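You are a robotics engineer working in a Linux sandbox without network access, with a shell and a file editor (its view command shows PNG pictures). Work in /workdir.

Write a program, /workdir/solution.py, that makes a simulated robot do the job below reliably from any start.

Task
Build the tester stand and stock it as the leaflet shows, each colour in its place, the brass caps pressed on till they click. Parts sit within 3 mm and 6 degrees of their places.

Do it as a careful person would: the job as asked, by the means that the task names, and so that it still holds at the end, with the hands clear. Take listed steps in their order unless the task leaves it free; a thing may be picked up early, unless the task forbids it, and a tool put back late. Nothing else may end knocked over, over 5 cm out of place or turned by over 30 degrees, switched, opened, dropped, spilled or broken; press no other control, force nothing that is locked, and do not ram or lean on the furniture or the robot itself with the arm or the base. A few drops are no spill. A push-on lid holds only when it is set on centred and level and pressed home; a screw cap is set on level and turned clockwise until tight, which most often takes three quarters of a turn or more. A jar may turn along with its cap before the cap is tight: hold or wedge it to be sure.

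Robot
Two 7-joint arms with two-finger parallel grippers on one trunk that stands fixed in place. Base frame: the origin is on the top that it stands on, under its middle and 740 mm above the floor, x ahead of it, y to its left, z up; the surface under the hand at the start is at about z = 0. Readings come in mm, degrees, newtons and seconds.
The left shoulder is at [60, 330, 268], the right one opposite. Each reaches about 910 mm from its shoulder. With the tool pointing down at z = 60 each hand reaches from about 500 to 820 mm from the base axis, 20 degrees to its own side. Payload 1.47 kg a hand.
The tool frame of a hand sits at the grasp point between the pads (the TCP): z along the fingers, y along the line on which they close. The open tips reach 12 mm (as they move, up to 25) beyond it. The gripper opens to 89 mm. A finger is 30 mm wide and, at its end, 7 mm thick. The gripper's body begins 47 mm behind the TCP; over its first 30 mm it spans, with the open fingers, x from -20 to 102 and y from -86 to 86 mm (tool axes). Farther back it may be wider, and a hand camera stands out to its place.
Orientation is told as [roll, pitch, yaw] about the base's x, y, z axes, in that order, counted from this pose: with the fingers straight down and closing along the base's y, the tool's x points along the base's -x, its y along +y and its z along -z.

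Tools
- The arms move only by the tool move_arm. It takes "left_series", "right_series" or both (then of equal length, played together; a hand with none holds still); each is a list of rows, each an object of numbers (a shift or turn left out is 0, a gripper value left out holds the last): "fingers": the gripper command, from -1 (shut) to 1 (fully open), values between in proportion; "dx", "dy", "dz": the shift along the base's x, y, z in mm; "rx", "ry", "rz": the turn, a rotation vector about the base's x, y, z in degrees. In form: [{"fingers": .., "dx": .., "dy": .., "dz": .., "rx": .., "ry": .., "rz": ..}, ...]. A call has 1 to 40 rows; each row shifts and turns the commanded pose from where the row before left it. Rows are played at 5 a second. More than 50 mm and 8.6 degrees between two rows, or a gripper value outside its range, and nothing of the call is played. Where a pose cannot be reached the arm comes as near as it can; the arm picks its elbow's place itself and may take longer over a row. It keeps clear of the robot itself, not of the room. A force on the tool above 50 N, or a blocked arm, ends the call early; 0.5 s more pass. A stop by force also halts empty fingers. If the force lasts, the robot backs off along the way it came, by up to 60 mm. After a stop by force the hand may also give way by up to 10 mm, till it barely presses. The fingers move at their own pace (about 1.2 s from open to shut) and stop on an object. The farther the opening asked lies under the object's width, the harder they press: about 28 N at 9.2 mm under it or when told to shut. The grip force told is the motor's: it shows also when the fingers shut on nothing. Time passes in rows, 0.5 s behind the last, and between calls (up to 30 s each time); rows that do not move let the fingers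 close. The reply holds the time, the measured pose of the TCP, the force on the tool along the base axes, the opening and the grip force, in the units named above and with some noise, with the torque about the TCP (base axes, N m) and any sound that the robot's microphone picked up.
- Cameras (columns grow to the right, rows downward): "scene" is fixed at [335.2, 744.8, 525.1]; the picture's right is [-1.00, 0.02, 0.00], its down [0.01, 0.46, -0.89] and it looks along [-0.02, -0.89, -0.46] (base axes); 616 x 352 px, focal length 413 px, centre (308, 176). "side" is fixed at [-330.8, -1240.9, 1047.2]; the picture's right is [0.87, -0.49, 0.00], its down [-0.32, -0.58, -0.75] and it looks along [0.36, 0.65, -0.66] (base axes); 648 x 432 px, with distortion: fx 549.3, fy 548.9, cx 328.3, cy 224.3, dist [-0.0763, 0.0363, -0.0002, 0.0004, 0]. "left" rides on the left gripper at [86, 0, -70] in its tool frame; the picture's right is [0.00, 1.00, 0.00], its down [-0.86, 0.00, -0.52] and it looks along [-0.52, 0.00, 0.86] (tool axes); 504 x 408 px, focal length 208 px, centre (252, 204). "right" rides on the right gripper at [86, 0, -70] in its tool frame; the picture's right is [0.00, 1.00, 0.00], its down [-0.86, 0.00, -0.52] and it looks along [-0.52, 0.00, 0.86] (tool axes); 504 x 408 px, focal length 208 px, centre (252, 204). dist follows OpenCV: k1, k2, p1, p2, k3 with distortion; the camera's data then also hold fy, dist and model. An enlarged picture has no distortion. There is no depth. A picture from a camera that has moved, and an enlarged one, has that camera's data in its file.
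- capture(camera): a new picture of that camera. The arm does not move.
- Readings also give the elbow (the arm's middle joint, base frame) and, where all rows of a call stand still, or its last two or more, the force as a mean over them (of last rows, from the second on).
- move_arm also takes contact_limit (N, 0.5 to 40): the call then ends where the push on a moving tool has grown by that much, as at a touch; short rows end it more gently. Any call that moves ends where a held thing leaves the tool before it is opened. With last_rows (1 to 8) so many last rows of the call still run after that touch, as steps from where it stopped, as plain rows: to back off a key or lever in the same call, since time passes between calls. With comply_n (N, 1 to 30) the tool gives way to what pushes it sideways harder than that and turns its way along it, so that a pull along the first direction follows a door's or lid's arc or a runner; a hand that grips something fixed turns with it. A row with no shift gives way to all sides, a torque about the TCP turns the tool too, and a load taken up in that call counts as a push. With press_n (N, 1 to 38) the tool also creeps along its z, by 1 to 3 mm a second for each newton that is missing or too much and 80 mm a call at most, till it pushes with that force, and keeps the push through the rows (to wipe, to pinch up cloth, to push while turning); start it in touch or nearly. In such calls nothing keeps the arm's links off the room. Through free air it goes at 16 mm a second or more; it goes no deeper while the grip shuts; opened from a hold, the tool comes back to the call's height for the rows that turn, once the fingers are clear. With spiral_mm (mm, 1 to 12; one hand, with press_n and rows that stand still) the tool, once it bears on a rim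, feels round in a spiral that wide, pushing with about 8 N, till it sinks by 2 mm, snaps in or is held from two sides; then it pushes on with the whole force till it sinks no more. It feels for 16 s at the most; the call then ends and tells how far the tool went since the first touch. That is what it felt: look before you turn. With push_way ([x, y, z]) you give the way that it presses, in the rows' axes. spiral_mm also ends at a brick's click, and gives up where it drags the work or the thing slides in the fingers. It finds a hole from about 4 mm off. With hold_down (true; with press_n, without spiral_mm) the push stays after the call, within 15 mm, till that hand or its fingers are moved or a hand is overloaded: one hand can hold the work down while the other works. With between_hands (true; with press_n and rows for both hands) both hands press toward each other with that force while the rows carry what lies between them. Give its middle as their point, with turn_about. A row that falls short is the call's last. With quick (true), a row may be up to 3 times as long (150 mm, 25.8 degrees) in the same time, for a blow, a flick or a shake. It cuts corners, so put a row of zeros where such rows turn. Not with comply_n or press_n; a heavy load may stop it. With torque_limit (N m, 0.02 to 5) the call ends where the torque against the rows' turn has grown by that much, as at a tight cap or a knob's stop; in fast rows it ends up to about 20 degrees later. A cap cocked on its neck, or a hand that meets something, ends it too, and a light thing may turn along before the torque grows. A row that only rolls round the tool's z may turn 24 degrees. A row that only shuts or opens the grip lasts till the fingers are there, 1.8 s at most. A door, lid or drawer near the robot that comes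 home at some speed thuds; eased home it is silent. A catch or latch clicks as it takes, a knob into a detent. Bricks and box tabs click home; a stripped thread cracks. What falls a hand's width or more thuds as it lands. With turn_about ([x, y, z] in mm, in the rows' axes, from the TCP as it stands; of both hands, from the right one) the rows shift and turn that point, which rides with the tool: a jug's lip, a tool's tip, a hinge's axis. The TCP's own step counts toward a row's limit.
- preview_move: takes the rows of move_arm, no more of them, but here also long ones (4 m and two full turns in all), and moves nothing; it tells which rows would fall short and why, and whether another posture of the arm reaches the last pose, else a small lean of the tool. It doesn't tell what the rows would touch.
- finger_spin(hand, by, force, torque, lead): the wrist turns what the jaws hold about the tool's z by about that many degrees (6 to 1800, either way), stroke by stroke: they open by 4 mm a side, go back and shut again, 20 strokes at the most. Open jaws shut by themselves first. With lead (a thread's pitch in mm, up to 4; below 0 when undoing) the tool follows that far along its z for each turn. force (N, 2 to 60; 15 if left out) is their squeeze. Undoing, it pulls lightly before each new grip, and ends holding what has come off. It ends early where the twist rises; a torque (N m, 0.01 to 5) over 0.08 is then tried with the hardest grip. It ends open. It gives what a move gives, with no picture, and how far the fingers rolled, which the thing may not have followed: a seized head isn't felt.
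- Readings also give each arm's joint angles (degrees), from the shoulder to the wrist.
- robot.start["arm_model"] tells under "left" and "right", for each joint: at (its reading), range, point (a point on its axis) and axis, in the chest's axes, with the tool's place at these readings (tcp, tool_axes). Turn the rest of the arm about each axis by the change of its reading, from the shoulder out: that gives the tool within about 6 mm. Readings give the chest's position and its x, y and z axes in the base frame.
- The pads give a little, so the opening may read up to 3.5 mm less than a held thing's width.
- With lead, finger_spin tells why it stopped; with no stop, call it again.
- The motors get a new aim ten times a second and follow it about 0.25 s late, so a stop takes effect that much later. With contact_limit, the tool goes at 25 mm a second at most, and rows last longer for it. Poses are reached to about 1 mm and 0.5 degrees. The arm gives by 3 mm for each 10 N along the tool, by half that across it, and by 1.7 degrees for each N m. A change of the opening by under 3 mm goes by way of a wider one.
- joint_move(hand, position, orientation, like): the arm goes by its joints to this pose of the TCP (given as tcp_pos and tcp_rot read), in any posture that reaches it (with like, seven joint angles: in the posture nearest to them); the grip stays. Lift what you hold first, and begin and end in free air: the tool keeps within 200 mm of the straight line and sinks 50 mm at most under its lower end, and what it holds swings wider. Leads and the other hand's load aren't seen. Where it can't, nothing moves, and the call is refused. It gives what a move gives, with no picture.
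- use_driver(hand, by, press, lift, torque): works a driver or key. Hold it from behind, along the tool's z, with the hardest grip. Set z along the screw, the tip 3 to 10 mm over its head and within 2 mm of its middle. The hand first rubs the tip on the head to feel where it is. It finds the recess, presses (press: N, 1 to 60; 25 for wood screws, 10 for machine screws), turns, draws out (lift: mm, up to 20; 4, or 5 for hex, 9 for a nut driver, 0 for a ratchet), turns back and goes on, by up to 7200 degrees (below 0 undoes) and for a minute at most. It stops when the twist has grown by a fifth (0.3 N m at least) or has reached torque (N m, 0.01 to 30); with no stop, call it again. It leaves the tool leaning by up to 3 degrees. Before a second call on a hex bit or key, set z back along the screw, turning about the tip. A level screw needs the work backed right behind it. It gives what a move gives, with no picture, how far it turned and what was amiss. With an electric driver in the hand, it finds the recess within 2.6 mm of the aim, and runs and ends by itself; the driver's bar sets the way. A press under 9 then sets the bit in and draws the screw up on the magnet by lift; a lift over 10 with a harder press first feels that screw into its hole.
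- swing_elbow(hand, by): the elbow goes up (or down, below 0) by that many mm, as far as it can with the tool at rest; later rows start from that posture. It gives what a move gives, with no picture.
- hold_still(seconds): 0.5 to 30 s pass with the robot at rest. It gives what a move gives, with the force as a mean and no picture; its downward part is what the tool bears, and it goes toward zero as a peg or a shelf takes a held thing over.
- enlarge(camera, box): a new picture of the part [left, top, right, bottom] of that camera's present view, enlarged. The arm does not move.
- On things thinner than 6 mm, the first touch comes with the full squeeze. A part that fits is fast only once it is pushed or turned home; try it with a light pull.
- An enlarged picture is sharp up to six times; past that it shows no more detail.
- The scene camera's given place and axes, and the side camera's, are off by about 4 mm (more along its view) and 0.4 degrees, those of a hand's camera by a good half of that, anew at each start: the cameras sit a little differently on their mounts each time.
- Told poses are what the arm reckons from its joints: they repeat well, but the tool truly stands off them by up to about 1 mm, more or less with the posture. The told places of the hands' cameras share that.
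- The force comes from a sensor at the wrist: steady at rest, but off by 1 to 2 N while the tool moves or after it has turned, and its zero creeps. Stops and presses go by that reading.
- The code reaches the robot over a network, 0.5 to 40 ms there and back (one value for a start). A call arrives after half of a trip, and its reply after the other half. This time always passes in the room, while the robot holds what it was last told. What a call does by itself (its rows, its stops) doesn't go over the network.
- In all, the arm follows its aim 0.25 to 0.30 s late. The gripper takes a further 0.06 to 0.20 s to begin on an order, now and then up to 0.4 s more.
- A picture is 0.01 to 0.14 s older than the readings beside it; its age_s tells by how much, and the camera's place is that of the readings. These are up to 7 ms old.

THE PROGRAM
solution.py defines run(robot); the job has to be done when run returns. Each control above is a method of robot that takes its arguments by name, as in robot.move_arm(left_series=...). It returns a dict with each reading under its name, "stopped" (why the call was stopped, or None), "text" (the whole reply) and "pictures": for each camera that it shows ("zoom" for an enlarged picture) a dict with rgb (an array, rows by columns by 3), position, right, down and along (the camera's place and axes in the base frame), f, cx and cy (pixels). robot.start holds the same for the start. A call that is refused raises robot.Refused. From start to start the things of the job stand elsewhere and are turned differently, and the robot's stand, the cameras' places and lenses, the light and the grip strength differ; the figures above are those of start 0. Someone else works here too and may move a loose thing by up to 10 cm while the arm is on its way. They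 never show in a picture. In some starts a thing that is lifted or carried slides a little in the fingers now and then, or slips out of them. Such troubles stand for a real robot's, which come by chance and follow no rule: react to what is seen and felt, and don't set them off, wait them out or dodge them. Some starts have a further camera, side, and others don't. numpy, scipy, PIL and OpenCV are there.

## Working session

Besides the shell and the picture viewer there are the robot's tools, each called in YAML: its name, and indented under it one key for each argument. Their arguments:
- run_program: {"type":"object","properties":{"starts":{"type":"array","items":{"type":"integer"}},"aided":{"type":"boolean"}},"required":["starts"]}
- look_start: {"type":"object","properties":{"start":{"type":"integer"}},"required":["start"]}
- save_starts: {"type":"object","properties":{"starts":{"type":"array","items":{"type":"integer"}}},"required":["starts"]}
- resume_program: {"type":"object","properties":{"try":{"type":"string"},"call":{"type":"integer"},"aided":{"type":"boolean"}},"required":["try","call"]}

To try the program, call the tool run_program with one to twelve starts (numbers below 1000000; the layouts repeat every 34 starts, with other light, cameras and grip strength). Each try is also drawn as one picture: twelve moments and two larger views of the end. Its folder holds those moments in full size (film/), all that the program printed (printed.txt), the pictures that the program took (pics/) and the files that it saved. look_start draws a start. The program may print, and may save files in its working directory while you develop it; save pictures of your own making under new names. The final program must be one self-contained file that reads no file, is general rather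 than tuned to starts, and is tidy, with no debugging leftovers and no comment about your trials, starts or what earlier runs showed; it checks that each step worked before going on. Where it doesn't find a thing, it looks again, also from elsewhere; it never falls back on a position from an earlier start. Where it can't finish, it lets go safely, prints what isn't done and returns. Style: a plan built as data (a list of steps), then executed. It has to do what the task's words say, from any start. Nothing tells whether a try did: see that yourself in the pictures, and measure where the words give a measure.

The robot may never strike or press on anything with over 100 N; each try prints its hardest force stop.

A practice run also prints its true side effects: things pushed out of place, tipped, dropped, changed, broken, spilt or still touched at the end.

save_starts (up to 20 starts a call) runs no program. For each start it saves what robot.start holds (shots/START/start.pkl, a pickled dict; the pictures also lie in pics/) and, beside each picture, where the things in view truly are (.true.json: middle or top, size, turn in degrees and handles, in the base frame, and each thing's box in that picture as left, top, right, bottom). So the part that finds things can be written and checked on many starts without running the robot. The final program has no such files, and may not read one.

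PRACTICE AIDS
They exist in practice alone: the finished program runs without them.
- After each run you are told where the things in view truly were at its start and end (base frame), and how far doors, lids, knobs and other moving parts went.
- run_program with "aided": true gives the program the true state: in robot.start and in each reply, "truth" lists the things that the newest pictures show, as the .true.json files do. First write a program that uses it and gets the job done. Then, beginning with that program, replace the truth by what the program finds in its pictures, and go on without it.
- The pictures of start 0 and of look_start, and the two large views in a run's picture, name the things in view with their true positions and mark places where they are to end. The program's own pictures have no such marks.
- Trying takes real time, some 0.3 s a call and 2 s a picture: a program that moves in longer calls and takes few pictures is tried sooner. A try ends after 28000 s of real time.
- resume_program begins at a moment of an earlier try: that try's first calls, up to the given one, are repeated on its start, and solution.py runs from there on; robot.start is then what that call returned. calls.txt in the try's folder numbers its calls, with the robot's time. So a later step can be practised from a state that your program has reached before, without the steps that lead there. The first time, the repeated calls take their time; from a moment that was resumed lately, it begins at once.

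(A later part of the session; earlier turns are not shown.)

```bash
cd /workdir && cat src/f_finding.py src/g_grasping.py
```

```text
# ---------------------------------------------------------------- finding

# How far a pose is expected to be off (shift, then turn), for each way that a thing is kept.
FLAT = np.array([6, 6, 1, 0.2, 0.2, 4.0])
LOOSE = np.array([6, 6, 3, 4, 4, 6.0])
STANDING = np.array([6, 6, 0.5, 0.15, 0.15, 6])
STILL = np.array([0.7, 0.7, 0.5, 0.2, 0.2, 2])
FIRM = np.array([1, 1, 0.7, 0.2, 0.2, 0.3])
SWAYED = np.array([0.8, 0.8, 0.3, 0.4, 0.4, 1.5])
PROUD = np.array([1, 1, 7, 0.5, 0.5, 2])
GRIPPED = np.array([0.5, 0.7, 0.5, 0.3, 0.25, 0.6])
SLID = np.array([3, 0.7, 6, 0.3, 0.6, 0.6])
SLIPPED = np.array([4, 0.7, 5, 0.7, 6, 1.5])
FLOORS = (0, 0, 9, 9, 26)
STAND_LEVELS = (10, 18, 26, 26, 38, 50, 70, 90)


def merit(fit):
    """How good a fit is. A part's plain side fits too easily, and counts for less."""
    underside = (fit.pose[2, 2] < -0.6) * (0.07 if fit.kind is CAP else -0.08)
    return fit.edges * ramp(fit.paint, -0.1, 0.3) + 0.4 * fit.paint + underside


def sharpness(fit):
    """How good a fit is, where it is not in doubt which thing is seen."""
    return fit.edges + 0.15 * fit.paint


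def convincing(fit):
    return fit.edges > 0.27 and fit.paint > 0.15 and merit(fit) > 0.45


def plausible(fit):
    """Whether a fit will do for a thing that is expected there; glare may bleach its colour."""
    if not fit.kind.grips:
        return fit.edges > 0.36
    return convincing(fit) or fit.edges > 0.55 and fit.paint > 0.04


def refuted(fit):
    """Whether the views show the fit's place well, and nothing like the thing there."""
    return fit.count > 40 and not plausible(fit) and fit.edges < (0.3 if fit.kind.grips and fit.paint > 0.1 else 0.55)


def likeliest(fits, margin=0.04):
    """The first of the fits, unless a later and odder one is clearly better."""
    return fits[np.argmax([sharpness(fit) - k * margin - bool(k) * 3 / (fit.count + 5) for k, fit in enumerate(fits)])]


def stood(kind, T):
    """The pose in which the thing would rest squarely on the floor nearest to it."""
    lying, middle = laid(kind, rest_of(kind, T)), apply(T, kind.middle)
    floor = min(FLOORS, key=lambda z: abs(z + apply(lying, kind.middle)[2] - middle[2])) if kind.grips else 0
    return pose([*middle[:2], floor]) @ turn(z=yaw_of(alike(kind, T)[0] @ inverse(lying))) @ lying


def misfit(kind, T, wanted):
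    """How far the worst corner of the part is from where it is wanted."""
    return np.linalg.norm(apply(T, kind.corners) - apply(matched(kind, wanted, T), kind.corners), axis=1).max()


def station(x, y, z, yaw):
    """The tool's pose when its camera looks straight down from this point."""
    return shift(x, y, z) @ turn(z=yaw) @ turn(y=CAMERA_TILT) @ DOWN @ shift(*-MOUNT[:3, 3])


class Finder(Mover):
    """Keeps the poses of the things up to date with the hand cameras."""

    def __init__(self, robot):
        super().__init__(robot)
        self.sockets = []
        for arm in self.arms.values():
            arm.wide = robot.capture(camera=arm.hand)["pictures"][arm.hand]

    def look(self, arm, points=None, box=None):
        """A picture from the arm's camera, enlarged to a box or round some points."""
        if points is not None:
            box = self.box_round(arm, points)
        reply = self.robot.enlarge(camera=arm.hand, box=box) if box else self.robot.capture(camera=arm.hand)
        balls = np.vstack([arm.limbs(), self.other(arm).balls()])
        blinds = placed(arm.tool, hand_solids(arm.width)) + MAST + [block([1.8 * r] * 3, at) for *at, r in balls]
        return View(reply["pictures"]["zoom" if box else arm.hand], arm, blinds)

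    def box_round(self, arm, points):
        wide = View(arm.wide, arm, [])
        pixels = np.clip(wide.pixels(apply(inverse(wide.camera()), points)), 0, wide.size)
        low, high = pixels.min(0) - 12, pixels.max(0) + 12
        size = wide.size * np.clip(((high - low) / wide.size).max(), 0.2, 1)
        corner = np.clip((low + high - size) / 2, 0, wide.size - size)
        return np.r_[corner, corner + size].round().astype(int).tolist()

    def sights(self, thing, views):
        solids = self.solids(thing)
        return [Sight(view, solids + ([] if thing is view.arm.load else view.load)) for view in views]

    def strict_sights(self, thing, views):
        """Sights without parts and prints of the thing's colour, and without the edges of all else."""
        others = self.resting(thing)
        twins = [solid for other in others for solid in other.solids()
                 if other.hue() == thing.hue() and other.kind not in (BASE, RACK, BOARD)]
        strokes = np.vstack([np.zeros((0, 2, 3)), *(apply(other.pose, other.kind.strokes) for other in others)])
        return [sight.blank(twins, strokes) for sight in self.sights(thing, views)]

    def sinking(self, thing, probes):
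        """How deep each set of points sinks into the table or another thing; below 0 it is afloat."""
        depth = -probes[..., 2]
        for other in self.resting(thing):
            points = apply(inverse(other.pose), probes)
            near = (np.abs(points - other.kind.middle) < np.ptp(other.kind.corners, axis=0) / 2 + 25).all(-1)
            depth[near] = np.maximum(depth[near], other.kind.depth(points[near]) - 3 * (other.kind is LEAFLET))
        return depth.max(-1)

    def vetted(self, thing, fit):
        """The fit, marked down as far as it shows little of the thing, or has it afloat or sunk in.

        A wooden part has to show by its outline alone, as there is wood all about.
        """
        kind = thing.kind
        sunk = self.sinking(thing, apply(fit.pose, np.vstack([kind.strokes.mean(1), kind.balls[:, :3]])))
        flaw = max(sunk - 2, -sunk / 2 - 2, 0) if kind.grips else 0
        edges = fit.edges * fit.count / (fit.count + 0.08 * len(kind.edges)) - 0.03 * flaw
        least = 0.42 if kind in (CHEEK, SHELF, POST) else 0
        return fit._replace(edges=edges if flaw < 5 and edges > least else 0)

    def tried(self, thing, views, T):
        """The vetted fit of the thing close to this pose."""
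        sights = self.sights if self.socket_near(thing, T, 5, 8) else self.strict_sights
        return self.vetted(thing, self.fit(thing, sights(thing, views), T, LOOSE / 3))

    def candidates(self, thing, sights, rest, floors, lean):
        """Fits of the thing anywhere in sight, lying about as `rest` says on one of the floors."""
        kind = thing.kind
        large = kind.radius > 100
        poses = guesses(thing, sights, rest, floors, lean, 12000 if large else 6000, self.random)
        sunk = self.sinking(thing, apply(poses, np.vstack([kind.corners, kind.middle])))
        poses = poses[(sunk < 5) & (sunk > (-10 if large else -5)) & (np.linalg.norm(poses[:, :3, 3], axis=1) < 1050)]
        sigma = np.array([50, 50, 2 + lean / 30, 30, 30, 30.0]) if kind.grips else FLAT * [8, 8, 1, 1, 1, 8]
        for T in narrow(thing, poses, sights, 7 if large else 4, sigma, None, self.random)[:3] if len(poses) else ():
            fit, = refine([Prior(thing, T, sights, T, central(kind, T[None])[0], sigma)])
            yield self.vetted(thing, fit)

    def free_sockets(self, thing):
        taken = [other.socket for other in self.things if other is not thing]
        return [socket for socket in self.sockets
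                if socket.kind is thing.kind and socket not in taken and socket.holder.pose is not None]

    def socket_near(self, thing, T, distance, degrees):
        """The socket in which the thing would have about this pose, or None."""
        for socket in self.free_sockets(thing):
            seat = matched(thing.kind, socket.pose(), T)
            apart = np.linalg.norm(apply(T, thing.kind.middle) - apply(seat, thing.kind.middle))
            if apart < distance and gap(T, seat)[1] < degrees:
                return socket
        return None

    def search(self, thing, views):
        """The best fit of the thing: in a socket, lying squarely, up on the stand, or leaning."""
        kind, sights = thing.kind, self.strict_sights(thing, views)
        fits = [self.tried(thing, views, socket.pose()) for socket in self.free_sockets(thing)]
        rests = [rest for other in kind.rests[1:] or kind.rests for rest in (kind.rests[0], other)]
        lays = [(rest, FLOORS[:1], 0) for rest in rests * 3]
        if kind.grips:
            lays = ([(rest, FLOORS, 15) for rest in (rests * 3)[:6]] + [(rest, STAND_LEVELS, 15) for rest in rests]
                    + [(rest, FLOORS, 45) for rest in kind.rests * 2])
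        for lay in lays:
            if any(fit.edges > 0.42 and merit(fit) > 0.72 and self.socket_near(thing, fit.pose, 3, 6)
                   or fit.edges > 0.52 and merit(fit) > 0.8 and gap(fit.pose, stood(kind, fit.pose))[1] < 8 for fit in fits):
                break
            fits += self.candidates(thing, sights, *lay)
        return max(fits, key=merit, default=None)

    def fit(self, thing, sights, expected, sigma, frame=None):
        """The best fit of the thing near the expected pose; `sigma` goes by the axes of `frame`."""
        frame = central(thing.kind, expected[None])[0] if frame is None else frame
        starts = [expected]
        if sigma[:3].max() > 1.5:
            cloud = moved(expected, frame, self.random.normal(size=(600, 6)) * sigma * 0.8)
            starts += [*narrow(thing, cloud, sights, 2.0, sigma, frame[:3, :3], self.random, 8)[:2]]
        fits = [refine([Prior(thing, T, sights, expected, frame, sigma)])[0] for T in starts]
        return max(fits, key=lambda f: merit(f) - 0.004 * np.sum((twist_between(frame, expected, f.pose) / sigma) ** 2))

    def still_fit(self, thing, sights):
        """The fit of a thing that has not moved, or that sits in the socket at its place."""
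        socket = thing.socket or self.socket_near(thing, thing.pose, 14, 15)
        if not socket:
            return self.fit(thing, sights, thing.pose, STILL)
        seat = matched(thing.kind, socket.pose(), thing.pose)
        fit = self.fit(thing, sights, seat, STILL)
        return fit if fit.edges > 0.5 and misfit(thing.kind, fit.pose, seat) < 2.5 else fit._replace(pose=seat)

    def near_fit(self, thing, views):
        """The best fit of a thing near its last pose; the plainest account of it comes first."""
        kind, sights = thing.kind, self.sights(thing, views)
        if not kind.grips:
            fits = [self.fit(thing, sights, stood(kind, thing.pose), sigma) for sigma in (FIRM, FLAT)]
            return likeliest(fits, 0.05)
        still = self.still_fit(thing, sights)
        if thing.socket and (still.count < 40 or still.edges > 0.55 and plausible(still)):
            return still
        loose = self.fit(thing, sights, thing.pose, LOOSE)
        square = stood(kind, loose.pose)
        if not thing.upright() and misfit(kind, loose.pose, square) > 7:
            return likeliest([still, loose], 0)
        standing = self.fit(thing, sights, square, STANDING)
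        if lies_flat(kind, square):
            return likeliest([standing, likeliest([still, loose], 0)], 0.2)
        if self.socket_near(thing, still.pose, 3, 6):
            return likeliest([still, likeliest([standing, loose])], 0.1)
        return likeliest([standing, still, loose])

    def settle(self, thing, T):
        """Notes a thing's pose, or that it is lost if T is None; what it holds goes along."""
        if T is None:
            thing.lose()
        else:
            thing.pose, thing.socket = T, self.socket_near(thing, T, 3, 6)
        for rider in self.things:
            if rider.socket and rider.socket.holder is thing:
                rider.pose = rider.socket.pose()

    def track(self, thing, views):
        """Updates the pose of a thing that should be in the views; tells whether it is there."""
        fit = self.near_fit(thing, views)
        if plausible(fit):
            self.settle(thing, fit.pose)
        return plausible(fit) or (bool(thing.socket) or not thing.kind.grips) and not refuted(fit)

    def follow(self, thing, views):
        """Tracks a thing in the newest view, and in all of them if it has not moved meanwhile."""
        before = thing.middle()
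        if not self.track(thing, views[-1:]):
            return False
        return len(views) == 1 or np.linalg.norm(thing.middle() - before) > 6 or self.track(thing, views)

    def track_load(self, arm, views):
        """Updates how the load sits in the fingers; tells whether it may be taken to sit so."""
        thing, sights = arm.load, self.sights(arm.load, views)
        pads = arm.tool @ shift(z=12)
        fits = [self.fit(thing, sights, thing.pose, sigma, pads) for sigma in (GRIPPED, SLID, SLIPPED)]
        if not any(plausible(fit) and fit.edges > 0.5 for fit in fits):
            fits.append(self.fit(thing, sights, thing.pose, SLIPPED * [2, 1, 2, 1, 3, 1], pads))
        fit = likeliest(fits, 0.03)
        if plausible(fit):
            thing.pose, arm.hold = fit.pose, inverse(arm.tool) @ fit.pose
        return not refuted(fit)

    def go_and_look(self, arm, tool, floor=CRUISE, **where):
        """A view from this pose of the tool, or None if the arm cannot go there."""
        joints = postures(arm.hand, tool)
        joints = joints[(self.leeway(arm, joints, floor) > AT_EASE).all(1)] if len(joints) else joints
        if not len(joints):
            return None
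        try:
            self.travel(arm, joints[np.argmin(strain(arm.hand, joints) + np.abs(joints - arm.joints).max(1) / 200)], floor)
        except Setback:
            return None
        return self.look(arm, **where)

    def sweep(self, floor, varied):
        """Views of the whole table from above, by both arms; if varied, from new places."""
        views = []
        for arm in self.arms.values():
            self.park(self.other(arm), floor)
            width, height = arm.wide["rgb"].shape[1::-1]
            box = [width // 6, 0, width - width // 6, height * 2 // 3]
            for y, yaw in ((520, 90), (270, 90), (400, -90), (130, -90)):
                x, y, z, yaw = [330, y, 470, yaw] + varied * self.random.uniform(-1, 1, 4) * [110, 110, 30, 60]
                side = SIDE[arm.hand]
                views.append(self.go_and_look(arm, station(x, y * side, z, yaw * side), floor, box=box))
        return [view for view in views if view]

    def circle(self, arm, middle, zoom=None):
        """Close views of a place from all round, enlarged to show `zoom` mm about it."""
        self.park(self.other(arm))
        views = []
        points = zoom and middle + zoom * lattice((-1, 1), (-1, 1), (0, 0.5))
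        inward = unit((380 * AHEAD - middle) * [1, 0.3, 0])
        for yaw in (-135, -45, 45, 135):
            tools = [pose(middle + pull * inward) @ turn(z=yaw) @ shift(back, 0, height) @ DOWN
                     for pull in (0, 100) for back in (-40, 40) for height in (170, 230, 290)]
            views += itertools.islice(filter(None, (self.go_and_look(arm, T, points=points) for T in tools)), 1)
        return views
< truncated lines 284-360 >
... odd=False):
    """Grasps across a part as it lies, to put it elsewhere; the odd ones are shallow, tight or off its middle."""
    kind = thing.kind
    lying = laid(kind, rest_of(kind, thing.pose))
    size = np.ptp(apply(lying, kind.corners), axis=0)
    tips = [size[2] / 2 - 12] + odd * [size[2] / 2 - 4 if kind.round else size[2] - 7]
    grips = [Grip(across, size[1 - k], x, tip, min(size[k] / 2 - 1.5, 14), 1 + size[1 - k] / 80 + abs(x) / 60 + tip / 30)
             for k, across in ((0, 0), (1, 90), (0, 180), (1, 270)) if size[1 - k] < OPEN - 8
             for x in (np.linspace(-0.45, 0.45, 7) * size[k] if odd else span(45 * (size[k] > 200), 45))
             for tip in np.unique(np.maximum(tips, 1.5))]
    return firm(kind, leans(grips, inverse(lying), 7.0 if odd else 10.0))


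def touches(thing):
    """The ways to set the shut finger tips just over a part as it lies."""
    lying = laid(thing.kind, rest_of(thing.kind, thing.pose))
    top = apply(lying, thing.kind.corners)[:, 2].max()
    return leans([Grip(across, 0, 0, top + 3, 27, 0) for across in range(0, 360, 45)], inverse(lying), 0.0)


class Planner(Finder):
    """Finds a hand, a grasp and postures that take a thing from where it is to a goal."""

    # The more whim, the less likely it is that a choice that has failed is made again.
    whim = 0.0

    def approaches(self, thing, grasp, poses, opening):
        """Those poses of the thing at which the open hand can come straight down on it."""
        poses = np.array(poses).reshape(-1, 4, 4)
        poses = poses[(poses @ inverse(grasp.hold))[:, 2, 2] < -0.2]
        if not len(poses):
            return []
        lifts = (2 * lies_flat(thing.kind, poses[0]), 8, 25, 50, 80, 120)
        tools = np.array([shift(z=lift) @ poses @ inverse(grasp.hold) for lift in lifts])
        balls, solids = hand_balls(opening), self.solids(thing) + MAST + FEET + self.keep_out[:1]
        clear = room(carried(tools, balls), solids + [TABLE], 15.0)
        shut = room(carried(tools[0], finger_balls(grasp.width)), solids + [TABLE], 5.0)
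        own = room(carried(np.linalg.inv(poses) @ tools, balls), thing.kind.solids, 5.0)
        free = np.vstack([clear, shut + 1, own]).min(0) > 1.2
        cost = (1.5 * ramp(clear[1:].min(0), 8, 1) + ramp(tools[0, :, 2, 2], -0.75, -0.25)
                + self.whim * self.random.random(len(poses))
                + sum(3 * ramp(np.linalg.norm((tools[0] - miss) * [1, 1, 1, 0.02], axis=(1, 2)), 1.2, 0.5)
                      for miss in thing.misses))
        return sorted(zip(cost[free], poses[free]), key=lambda option: option[0])

    def reach(self, arm, thing, grasp, approaches, bound):
        """The approach that suits the arm best, if it costs less than the bound."""
        body = np.vstack([hand_balls(grasp.opening), carried(grasp.hold, thing.kind.balls)])
        parked = link_poses(self.other(arm).hand, PARKED)
        others = np.vstack([*link_balls(self.other(arm).hand, parked), carried(parked[-1], hand_balls(OPEN))])
        solids, best = self.solids(thing), None
        options = []
        for cost, part in approaches:
            joints = postures(arm.hand, part @ inverse(grasp.hold), 5.0)
            if len(joints):
                costs = cost + strain(arm.hand, joints)
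                order = np.argsort(costs)[:24]
                options.append((costs[order], part, joints[order]))
        for costs, part, joints in sorted(options, key=lambda option: option[0][0]):
            if costs[0] > bound:
                break
            spare = self.arm_room(arm, joints, body, solids, others).min(1)
            costs = np.where(spare > 0, costs + ramp(spare, 30, 0), np.inf)
            cost, low = costs.min(), joints[np.argmin(costs)]
            if cost < bound:
                high = self.nearest_posture(arm, shift(z=HOVER) @ part @ inverse(grasp.hold), low)
                if (high is not None and np.abs(high - low).max() < 45
                        and self.arm_room(arm, high, body, solids, others).min() > 0):
                    best, bound = Reach(cost, part, low), cost
        return best

    def choose(self, thing, starts, goals, options, bound=WORST_COST):
        """The best of the optional grasps to take the thing from a start to a goal, or None."""
        best = None
        starts, goals = ([T for given in poses for T in alike(thing.kind, given)] for poses in (starts, goals))
        for grasp in sorted(options, key=lambda grasp: grasp.cost):
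            if grasp.cost + 1.2 > bound:
                break
            picks = self.approaches(thing, grasp, starts, grasp.opening)
            places = picks and self.approaches(thing, grasp, goals, grasp.width + RELEASE_GAP)
            for arm in self.arms.values() if places else ():
                cost = grasp.cost + 0.4 * (np.abs(self.other(arm).joints - PARKED).max() > 12)
                pick = self.reach(arm, thing, grasp, picks, bound - cost - 0.3)
                place = pick and self.reach(arm, thing, grasp, places, bound - cost - pick.cost)
                if place:
                    bound = cost + pick.cost + place.cost
                    best = Choice(bound, thing, arm, grasp, pick, place)
        return best

    def usable(self, thing, odd):
        """The grasps of any sort with which some arm can take the thing from where it is."""
        return [grasp for grasp in grasps(thing.kind) + handholds(thing, odd)
                if any(self.holds(thing, thing.pose, [grasp]))]

    def seatable(self, thing, seat):
        return any(self.holds(thing, seat, grasps(thing.kind, RELEASE_GAP)))

    def holds(self, thing, T, options):
        """Each of the optional grasps with each arm that can have it on the thing at this pose."""
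        for grasp in options:
            approaches = self.approaches(thing, grasp, alike(thing.kind, T), grasp.opening)
            for arm in self.arms.values():
                reach = self.reach(arm, thing, grasp, approaches, WORST_COST - grasp.cost)
                if reach:
                    yield Choice(grasp.cost + reach.cost, thing, arm, grasp, reach, reach)

    def meeting(self, give, take, twist):
        """The two moves, joined at a pose of the thing in the air that suits both arms; or None."""
        thing, moves, best, bound = give.thing, (give, take), None, 10.0
        frames = twisted(np.eye(4), np.c_[self.random.uniform((300, -150, 390), (480, 150, 480), (1500, 3)),
                                          Rotation.random(1500, self.random).as_rotvec(degrees=True)])
        parts = frames[:, None] @ pose(-thing.kind.middle) @ np.array([np.eye(4), turn(z=twist)])
        tools = parts @ np.array([inverse(move.grasp.hold) for move in moves])
        facing = (tools[..., 2, 2] < 0.15) & (tools[..., 1, 2] * [SIDE[move.arm.hand] for move in moves] < -0.3)
        for pair, hands in itertools.islice(zip(parts[facing.all(1)], tools[facing.all(1)]), 40):
            reaches = [self.reach(move.arm, thing, move.grasp, [(0, part)], bound) for move, part in zip(moves, pair)]
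            if all(reaches) and reaches[0].cost + reaches[1].cost < bound:
                limbs = [np.vstack(link_balls(move.arm.hand, link_poses(move.arm.hand, reach.joints)))
                         for move, reach in zip(moves, reaches)]
                hands = carried(hands, hand_balls(OPEN))
                back = self.nearest_posture(
                    take.arm, pair[1] @ inverse(take.grasp.hold) @ shift(z=-STANDOFF), reaches[1].joints)
                if (back is not None and np.abs(back - reaches[1].joints).max() < 30
                        and min(ball_room(limbs[k], np.vstack([limbs[1 - k], hands[1 - k]])) for k in (0, 1)) > 35
                        and room(hands, self.solids(thing) + MAST).min() > 35):
                    bound = reaches[0].cost + reaches[1].cost
                    best = give._replace(place=reaches[0]), take._replace(pick=reaches[1]._replace(joints=back))
        return best

    def relay(self, thing, seat):
        """Two moves that take a long part to its seat from hand to hand, or None."""
        if thing.kind.radius < 100:
            return None
        gives = first(list(self.holds(thing, thing.pose, handholds(thing, odd))) for odd in (False, True))
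        ways = itertools.product(gives or (), self.holds(thing, seat, grasps(thing.kind, RELEASE_GAP)), thing.kind.turns)
        backing = np.array([shift(z=-back) for back in np.linspace(0, STANDOFF, 4)])

        def apart(give, take, twist):
            giver = carried(inverse(give.grasp.hold) @ backing, hand_balls(give.grasp.width + RELEASE_GAP))
            taker = carried(turn(z=twist) @ inverse(take.grasp.hold) @ backing, hand_balls(take.grasp.width + SPARE))
            return min(ball_room(giver[0], taker).min(), ball_room(giver, taker[0]).min()) > 22

        ways = sorted((way for way in ways if way[0].arm is not way[1].arm), key=lambda way: way[0].cost + way[1].cost)
        meetings = (self.meeting(*way) for way in ways if apart(*way))
        return first(itertools.islice(meetings, 8))

    def clear_spots(self, thing, count=6):
        """Clear places on the table or on a board, amid the other things; the handiest come first."""
        others = self.resting(thing)
        sides = [other.middle()[1] for other in others]
        points = lattice(np.arange(160, 580, 20), np.arange(min(sides), max(sides), 20), [0])
        probes = np.c_[points, np.zeros(len(points))]
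        low = room(probes[:, None], self.solids(thing) + MAST + FEET, 100.0)
        for board in (other for other in others if other.kind is BOARD):
            inside = (BOARD.corners.max(0) - np.abs(apply(inverse(board.pose), points)))[:, :2].min(1)
            beside = room(probes[:, None] + [0, 0, 9, 0], self.solids(thing, board), 100.0)
            low, points[inside > 0, 2] = np.where(inside > 0, np.minimum(inside, beside), low), 9
        high = room(probes[:, None] + [0, 0, 110, 0], self.solids(thing) + MAST + FEET, 130.0)
        stretch = np.min([np.abs(np.linalg.norm((points - at)[:, :2], axis=1) - 400) for at in SHOULDER.values()], 0)
        cost = (3 * ramp(low, 80, 20) + 2 * ramp(high, 130, 60) + stretch / 100
                + np.linalg.norm(points - thing.middle(), axis=1) / 400)
        spots = []
        for k in np.argsort(cost):
            if low[k] > 25 and len(spots) < count and all(np.linalg.norm(points[k] - spot) > 110 for spot in spots):
                spots.append(points[k])
        return spots

    def poses_at(self, thing, spot, rest):
        """The poses in which the thing lies at a spot as `rest` says, clear of all else."""
        kind = thing.kind
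        yaws = [0] if kind.round and abs(rest[2, 2]) > 0.5 else range(0, 360, 45)
        poses = np.array([pose(spot) @ turn(z=yaw) @ laid(kind, rest) for yaw in yaws])
        floor = [other for other in self.resting() if other.kind is BOARD and spot[2] > 0]
        return list(poses[room(carried(poses, kind.balls), self.solids(thing, *floor) + MAST + FEET) > 12])

    def prop(self, thing, options):
        """A move that stands a fallen plate in any free slot, as deep as the fingers allow; and that slot."""
        for socket in self.free_sockets(thing) if thing.kind is PLATE and not thing.socket else ():
            lift = PROP_LIFT * (socket.holder.kind is BASE)
            choice = self.choose(thing, [thing.pose], [shift(z=lift) @ socket.pose()], options)
            if choice:
                return choice, socket
        return None

    def detour(self, thing, seat, options):
        """A move to a clear spot, from where the thing gets to its seat in one or two more."""
        spots = self.clear_spots(thing)
        for spot in spots:
            goals = [seat]
            for rest in thing.kind.rests:
                onward = self.choose(thing, self.poses_at(thing, spot, rest), goals, grasps(thing.kind), 10)
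                if onward:
                    goals.append(onward.pick.part)
                    choice = self.choose(thing, [thing.pose], goals[-1:], options)
                    if choice:
                        return choice
        for spot in spots:
            if np.linalg.norm(spot - thing.middle()) > 80:
                rest = rest_of(thing.kind, thing.pose)
                choice = self.choose(thing, [thing.pose], self.poses_at(thing, spot, rest), options)
                if choice:
                    return choice
        return None

    def clearing(self, thing, seat, movable):
        """A move that takes another part out of the way of the thing, or off its seat."""
        balls = carried(np.array([thing.pose, seat]), thing.kind.balls)
        near = {other: room(balls, other.solids(), 100.0).min() for other in movable if other is not thing}
        for other in sorted((other for other in near if near[other] < 100), key=near.get)[:4]:
            known, other.pose = other.pose, None
            helps = self.seatable(thing, seat) and self.usable(thing, False)
            other.pose = known
            options = helps and (self.usable(other, False) or self.usable(other, True))
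            for spot in self.clear_spots(other) if options else ():
                if room(balls, [block((1, 1, 1), spot)], 200.0).min() > 140:
                    goals = [T for rest in (np.eye(4), rest_of(other.kind, known)) for T in self.poses_at(other, spot, rest)]
                    choice = self.choose(other, [known], goals, options)
                    if choice:
                        return choice
        return None

    def nudge(self, thing):
        """A move that drags the thing by its top to where it has more room, or None."""
        balls, foot = carried(thing.pose, thing.kind.balls), thing.corners()[:, 2].min()
        walls = [solid for solid in self.solids(thing) + MAST + FEET + self.keep_out
                 if solid.pose[2, 3] + np.abs(solid.pose[2, :3]) @ solid.half > foot + 4]
        paths = np.array([[pose(way * length) for length in (6, 15, 25, 40)] for way in spokes(16)])
        rooms = room(carried(paths, balls), walls)
        ends = apply(paths[:, -1], thing.middle()[None])[:, 0]
        rubbing = np.maximum(min(room(balls, walls), 0) - rooms.min(1), 0)
        worth = (rooms[:, -1] + 0.3 * room(np.c_[ends + 90 * UP, np.zeros(len(ends))][:, None], walls, 120.0)
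                 - 0.15 * np.linalg.norm(ends - 350 * AHEAD, axis=1) - 10 * rubbing
                 + 4 * self.whim * self.random.random(len(ends)))
        choices = sorted(self.holds(thing, thing.pose, touches(thing)), key=lambda choice: choice.cost)
        for k, choice in itertools.product(np.argsort(-worth), choices[:12]):
            hand = carried(paths[k] @ choice.pick.part @ inverse(choice.grasp.hold), hand_balls(0))
            if room(hand, self.solids(thing) + MAST + self.keep_out).min() > 3:
                return choice._replace(place=choice.pick._replace(part=paths[k, -1] @ choice.pick.part))
        return None
```

```bash
cd /workdir && sed -n 283,320p src/f_finding.py && sed -n 1,50p src/g_grasping.py && cat src/z_main.py dev/dbg.py dev/drop.py dev/plates.py dev/state.py dev/t26.py
```

```text
        return views

    def look_round(self, middle, zoom=None):
        """Close views of a place, by the arm that gets round it more easily or else by both."""
        views = []
        for arm in sorted(self.arms.values(), key=lambda arm: abs(np.linalg.norm(middle - SHOULDER[arm.hand]) - 450)):
            if len(views) < 3:
                views += self.circle(arm, middle, zoom)
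        return views

    def calibrate(self, things, views):
        """Finds how the cameras sit on their mounts from several views of flat things."""
        things = [thing for thing in things if thing.pose is not None]
        for _ in range(2 if things else 0):
            level = [stood(thing.kind, thing.pose) for thing in things]
            priors = [Prior(t, T, self.sights(t, views), T, T, FLAT * [1, 1, 0.3, 0.3, 0.3, 1]) for t, T in zip(things, level)]
            for thing, fit in zip(things, refine(priors, list(self.arms.values()))):
                self.settle(thing, fit.pose)

    def read_leaflet(self, leaflet, views):
        """The colours of the four columns, from left to right, or None if they are not clear."""
        sights = self.sights(leaflet, views)
        votes = np.zeros((len(DISCS), len(COLOURS)))
        for k, disc in enumerate(DISCS):
            spots = [(disc + PAGE[:3, :3] @ (x, y, 0), PAGE[:3, 2]) for x, y in lattice(span(4, 2), span(4, 2))]
            for j, colour in enumerate(COLOURS):
                total, count = sum(s.paint_votes(np.array(spots), colour, leaflet.pose[None]) for s in sights)
                votes[k, j] = total[0] / (count[0] + 1)
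        orders = sorted(itertools.permutations(range(len(COLOURS))), key=lambda o: -votes[range(len(o)), o].sum())
        lead = np.diff([votes[range(len(o)), o].sum() for o in orders[1::-1]])[0]
        return [COLOURS[j] for j in orders[0]] if lead > 0.3 else None


# ---------------------------------------------------------------- choosing a grasp

TILTS = [side * tilt for tilt in (8, 15, 22, 30, 37, 45, 52, 60, 75, 90) for side in (1, -1)] + [0]
PAD = 15.5
SPARE, RELEASE_GAP = 16.0, 7.0
STANDOFF = 75.0
PROP_DEPTH = PROP_LIFT = 8.0
WORST_COST = 16.0

# The jaws come with `opening` and shut to `width`. `hold` is the part's pose in the tool frame,
# `part` its pose on the table.
Grasp = namedtuple("Grasp", "cost width opening hold")
Reach = namedtuple("Reach", "cost part joints")
Choice = namedtuple("Choice", "cost thing arm grasp pick place")


def leans(grips, frame, spare):
    """The ways to take each grip, given in `frame`; the hand may lean about its closing line."""
    for grip, tilt in itertools.product(grips, TILTS):
        sine, cosine = np.sin(np.radians(tilt)), np.cos(np.radians(tilt))
        ahead = (grip.reach - PAD * cosine) * np.clip(tilt / 45, -1, 1)
        tool = (frame @ turn(z=grip.across) @ shift(grip.x - ahead, 0, grip.tip + PAD * abs(sine))
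                @ turn(y=tilt) @ DOWN @ shift(z=-tip_reach(grip.width)))
        yield Grasp(grip.cost + (tilt / 40) ** 2 + abs(tilt) / 100, grip.width,
                    min(grip.width + spare, OPEN), inverse(tool))


def firm(kind, options):
    """Those grasps in which both pads bear on the part; a small bearing area costs more."""
    pads = lattice((-1, 1), span(14.5, 1), np.arange(0.5, 24))[:, [1, 0, 2]]
    out = []
    for grasp in options:
        points = pads * [1, grasp.width / 2 - 0.4, -1] + tip_reach(grasp.width) * UP
        area = (kind.depth(apply(inverse(grasp.hold), points)) > 0).reshape(2, -1).sum(1).min()
        if area > 3:
            out.append(grasp._replace(cost=grasp.cost + ramp(area, 25, 0)))
    return out


def grasps(kind, spare=SPARE):
    """The grasps with which a part goes into its seat."""
    return firm(kind, leans(kind.grips, np.eye(4), spare))


def handholds(thing, odd=False):
    """Grasps across a part as it lies, to put it elsewhere; the odd ones are shallow, tight or off its middle."""
    kind = thing.kind
    lying = laid(kind, rest_of(kind, thing.pose))
    size = np.ptp(apply(lying, kind.corners), axis=0)
    tips = [size[2] / 2 - 12] + odd * [size[2] / 2 - 4 if kind.round else size[2] - 7]
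def run(robot):
    builder = Builder(robot)
    try:
        steps = builder.survey()
    except Setback as trouble:
        builder.withdraw()
        print("Nothing is done:", trouble)
        return
    builder.build(steps)
    builder.withdraw()
    undone = builder.undone(steps)
    print("Not done: " + "; ".join(map(str, undone)) if undone else "The stand is built and stocked.")

# ---- development logging
import pickle as _pickle, time as _time, traceback as _tb, builtins as _b
np.set_printoptions(suppress=True, precision=1, linewidth=200)
class _D: log=None; t=0; looks=[]; calls=0; cap=1000; hook=None; b=None; truth=None
class _Cap(Exception): pass
def _log(*a):
    if _D.log is None: _D.log=open('log.txt','w')
    _b.print('%4d %4.0f'%(_D.calls,_D.t),*a,file=_D.log,flush=True)
def print(*a):
    _log('##',*a); _b.print(_D.calls,*a)
def _wrap(cls,name,after=None,before=None):
    old=getattr(cls,name)
    def new(self,*a,**k):
        c=before(self,*a,**k) if before else None
        r=old(self,*a,**k)
        if after: after(self,r,c,*a,**k)
        return r
    setattr(cls,name,new)
class _Robot:
    def __init__(s,r): s.r=r; s.start=r.start; s.Refused=r.Refused
    def __getattr__(s,n):
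        f=getattr(s.r,n)
        def g(**k):
            _D.calls+=1
            if _D.calls>_D.cap or _time.process_time()>2500: raise _Cap()
            try: r=f(**k)
            except s.Refused as e: _log('REFUSED',n,str(e)[:200]); raise
            _D.t=r.get('t',_D.t); _D.truth=r.get('truth')
            if r.get('stopped') and 'changed by as much' not in r['stopped']: _log('   STOPPED',n,r['stopped'][:200])
            tx=r.get('text','')
            for l in tx.split('\n'):
                if any(w in l for w in('sound','heard','click','thud','went since')): _log('   TEXT',l[:200])
            return r
        return g
def _state(m): return [(t.kind.name,t.colour,t.pose,m.sockets.index(t.socket) if t.socket else None) for t in m.things]
def _look(m,v,c,arm,*a,**k):
    v.n=_D.calls; _D.b=m
    _D.looks.append(dict(n=_D.calls,truth=_D.truth,hand=arm.hand,tool=arm.tool,mount=arm.mount,cast=arm.cast,f=v.f,centre=v.centre,width=arm.width,joints={h:x.joints for h,x in m.arms.items()},other=m.other(arm).balls(),load=m.things.index(arm.load) if arm.load else None,things=_state(m)))
_wrap(Finder,'look',_look)
_names={id(v):k for k,v in dict(FLAT=FLAT,LOOSE=LOOSE,STANDING=STANDING,STILL=STILL,FIRM=FIRM,SWAYED=SWAYED,PROUD=PROUD,GRIPPED=GRIPPED,SLID=SLID,SLIPPED=SLIPPED).items()}
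def _fit(m,f,c,thing,sights,expected,sigma,frame=None):
    fr=central(thing.kind,expected[None])[0] if frame is None else frame
    if len(sights)<5: _log('  fit',thing,[s.view.n for s in sights],'%d/%d n%d'%(100*f.edges,100*f.paint,f.count),_names.get(id(sigma),''),twist_between(fr,expected,f.pose),'' if plausible(f) else 'BAD')
_wrap(Finder,'fit',_fit)
_wrap(Finder,"search",lambda m,f,c,thing,views,*a,**k:_log('  search',thing,f and ('%d/%d n%d'%(100*f.edges,100*f.paint,f.count),apply(f.pose,thing.kind.middle).round().tolist(),round(angle(f.pose[:3,2],UP))),'' if convincing(f) else 'BAD'))
_wrap(Finder,'calibrate',lambda m,r,c,th,views:_log('  mounts',len(views),*[twist_between(np.eye(4),np.eye(4),a.mount).round(2).tolist() for a in m.arms.values()]))
def _play(m,r,c,arm,steps,width=None,**o):
    _log('  play',arm.hand[0],len(steps),np.sum(steps,0),'w%.1f'%arm.width,'F',arm.force,'err',np.r_[arm.tool[:3,3]-arm.aim[:3,3],rotvec(arm.tool@inverse(arm.aim))],'moved',arm.tool[:3,3]-c[:3,3],r['stopped'] or '')
_wrap(Mover,'play',_play,lambda m,arm,*a,**k:arm.tool)
_wrap(Mover,'swing',lambda m,r,c,arm,j,*a:_log('  swing',arm.hand[0],arm.joints.round().astype(int).tolist(),arm.tool[:3,3].round(),'dq %.0f'%np.abs(arm.joints-j).max()))
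def _pick(m,ch,*a,**k):
    th=ch.thing
    _log('PICK',th,th.middle().round(),'tilt %d'%angle(th.pose[:3,2],UP),ch.arm.hand,'%.1f'%ch.cost,'w%g'%ch.grasp.width,'lean %d'%round(np.degrees(np.arctan2(ch.grasp.hold[0,2],-ch.grasp.hold[2,2]))),'to',apply(ch.place.part,th.kind.middle).round(),'tilt %d'%angle(ch.place.part[:3,2],UP))
_wrap(Builder,'pick',None,_pick)
_wrap(Builder,'sink',lambda m,r,c,arm,step:_log('SINK',step,r,'proud %.1f'%(arm.load.pose[2,3]-m.seat(step)[2,3]),'calls',_D.calls-c,'at',twist_between(step.socket.pose(),matched(step.kind,step.socket.pose(),arm.load.pose),arm.load.pose)),lambda *a:_D.calls)
_wrap(Builder,'examine',lambda m,r,c,th:_log('EXAMINED',th,th.pose is not None and (th.middle().round().tolist(),round(angle(th.pose[:3,2],UP)))))
_wrap(Builder,'survey',lambda m,r,c:_log('SURVEYED',[str(t) for t in m.missing()],'pinned',sum(bool(t.socket) for t in m.parts),'base',m.base.middle(),'%.1f'%heading(m.base.pose[:3,0])))
_run=run
def run(robot):
    t=_time.time()
    try: _run(_Robot(robot))
    except _Cap: print('CAPPED')
    except Exception: _log(_tb.format_exc()); _b.print(_tb.format_exc()[-300:])
    import resource
    _log('END real %.0f cpu %.0f rss %d'%(_time.time()-t,_time.process_time(),resource.getrusage(0).ru_maxrss//1024))
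    _pickle.dump(_D.looks,open('looks.pkl','wb'))
_wrap(Builder,'drag',None,lambda m,ch:_log('DRAG',ch.thing,ch.thing.middle().round(),'%.1f'%ch.cost,(ch.place.part[:3,3]-ch.pick.part[:3,3]).round()))
_wrap(Builder,'prop_up',None,lambda m,ch,so,w:_log('PROP',ch.thing,so.holder))


# ---- development: forced drops
_D.cap=1350; _D.plan=None; _D.pending=None; _D.seen={}
def _release(m,arm):
    _log('DROP',arm.load,arm.load.middle().round())
    m.jaws(arm,arm.width+9); m.jaws(arm,0)
def _after_clasp(m,r,c,ch,*a,**k):
    if not r or m.other(ch.arm).width<OPEN-1 and gap(m.other(ch.arm).tool,ch.arm.tool)[0]<300: return
    if _D.plan is None:
        _D.rng=g=np.random.default_rng(int(abs(m.base.middle()[:2].round(-1)@[1000,1]))+SALT)
        _D.plan=[(KINDS[i],g.integers(COUNT[KINDS[i]])) for i in g.choice(len(KINDS),NDROP,replace=False,p=np.array(WEIGHT)/sum(WEIGHT))]
    kind=ch.thing.kind; n=_D.seen[kind]=_D.seen.get(kind,-1)+1
    if (kind,n) in _D.plan:
        if _D.rng.random()<0.75:
            m.climb(ch.arm,[_D.rng.uniform(25,110)/5]*5); _release(m,ch.arm)
        _D.pending=_D.rng.uniform(0.1,0.8)
_wrap(Builder,'clasp',_after_clasp)
def _before_swing(m,arm,joints,*a):
    if _D.pending and arm.load:
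        u,_D.pending=_D.pending,None
        m.swing(arm,arm.joints+(joints-arm.joints)*u); _release(m,arm)
_wrap(Mover,'swing',None,_before_swing)
_wrap(Builder,'hand_over',lambda m,r,c,a,b:_log('HANDED',a.thing),lambda m,a,b:_log('HANDOVER',a.thing,'%.1f %.1f'%(a.place.cost,b.pick.cost),'then w%g'%b.grasp.width))
KINDS=[CHEEK,SHELF,BOTTLE,JAR,PLATE,POST,SIGN,CAP]; COUNT={CHEEK:2,SHELF:1,BOTTLE:4,JAR:4,PLATE:4,POST:2,SIGN:1,CAP:2}
SALT=1; NDROP=4; WEIGHT=[1,1,1,1,1.3,1.2,1.6,1.6]


# ---- development: plates only, each dropped once as it is lifted
_D.cap=620; _D.dropped=set()
_build=Builder.build
Builder.build=lambda m,steps:_build(m,[s for s in steps if s.kind is PLATE][:3])
_prop=Planner.prop
Planner.prop=lambda m,th,o:None if th.colour=='pink' else _prop(m,th,o)
def _after_clasp(m,r,c,ch,*a,**k):
    if r and ch.thing not in _D.dropped:
        _D.dropped.add(ch.thing)
        m.climb(ch.arm,[np.random.default_rng(int(abs(ch.thing.middle()[:2]@[1000,1]))).uniform(25,110)/5]*5)
        _log('DROP',ch.thing,ch.thing.middle().round()); m.jaws(ch.arm,ch.arm.width+9); m.jaws(ch.arm,0)
_wrap(Builder,'clasp',_after_clasp)
"""Rebuilds a Builder from a logged look."""
from replay import *
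import top as _top, copy
class _Dummy:
    pass
def builder(run,n=10**6):
    R=Run(run); n=max(k for k in R.L if k<=n); l=R.L[n]
    b=Builder.__new__(Builder); f=R.finder(n); b.__dict__.update(f.__dict__); b.whim=0
    b.base,b.leaflet,b.rack,b.board=b.things[:4]; b.parts=b.things[4:]
    layout=leaflet_steps(COLOURS); b.seats=[Socket(s.kind,b.base,s.seat) for s in layout]
    b.sockets=[Socket(k,b.rack,T) for k,T,_ in RACK_PLACES]+b.seats
    for t,(k,c,T,h) in zip(b.things,l['things']): t.socket=None if h is None else b.sockets[h]
    for s,so in zip(layout,b.seats): s.socket=so
    for h,a in b.arms.items(): a.joints=PARKED.copy(); a.tool=a.aim=link_poses(h,PARKED)[-1]; a.width=OPEN
    sides=[t.middle()[1] for t in b.resting()]
    b.keep_out=fences(b.leaflet.pose[0,3]+238,min(sides)-120,max(sides)+120)
    b.locked=[]; b.movable=b.parts
    return R,b,layout
def near(b,p): return min(b.resting(),key=lambda t:np.linalg.norm(t.middle()-p)+1000*(not t.kind.grips))
from state import *
import time
def lean(T): return round(angle(T[:3,2],-UP))
def plan(b,steps,k,th):
    b.undone(steps); st=steps[k]; t=time.time(); out=[]
    def desc(tag,ch): out.append('%s %s c%.1f w%g %s lean %d->%d to %s'%(tag,ch.thing,ch.cost,ch.grasp.width,ch.arm.hand,lean(ch.pick.part@inverse(ch.grasp.hold)),lean(ch.place.part@inverse(ch.grasp.hold)),apply(ch.place.part,ch.thing.kind.middle).round())+' tilt %d'%angle(ch.place.part[:3,2],UP)); b.last=ch
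    b.pick=lambda ch,wary=0: desc('pick',ch); b.drag=lambda ch: desc('drag',ch); b.prop_up=lambda ch,s,w: desc('prop '+str(s.holder),ch)
    b.put=b.confirm=b.set_down=b.hand_over=b.examine=lambda *a:None
    b.suited=lambda s:[th] if s is st else Builder.suited(b,s)
    try: b.carry_out(st)
    except Setback as e: out.append(str(e)); b.last=None
    del b.suited
    return ' '.join(out)+' (%.0fs)'%(time.time()-t)
if __name__=='__main__':
  for run,p,k,n in (('032_start69',(417,-398,9),13,9999),('032_start71',(215,-290,12),1,9999),('032_start75',(331,-100,52),17,9999),('032_start80',(441,-62,3),13,449),('032_start73',(333,-233,121),16,626)):
    R,b,steps=builder(run,n); th=near(b,np.array(p))
    if th.kind is POST: b.settle(th,th.pose@POST.flip)
    print(run,th,plan(b,steps,k,th))
```

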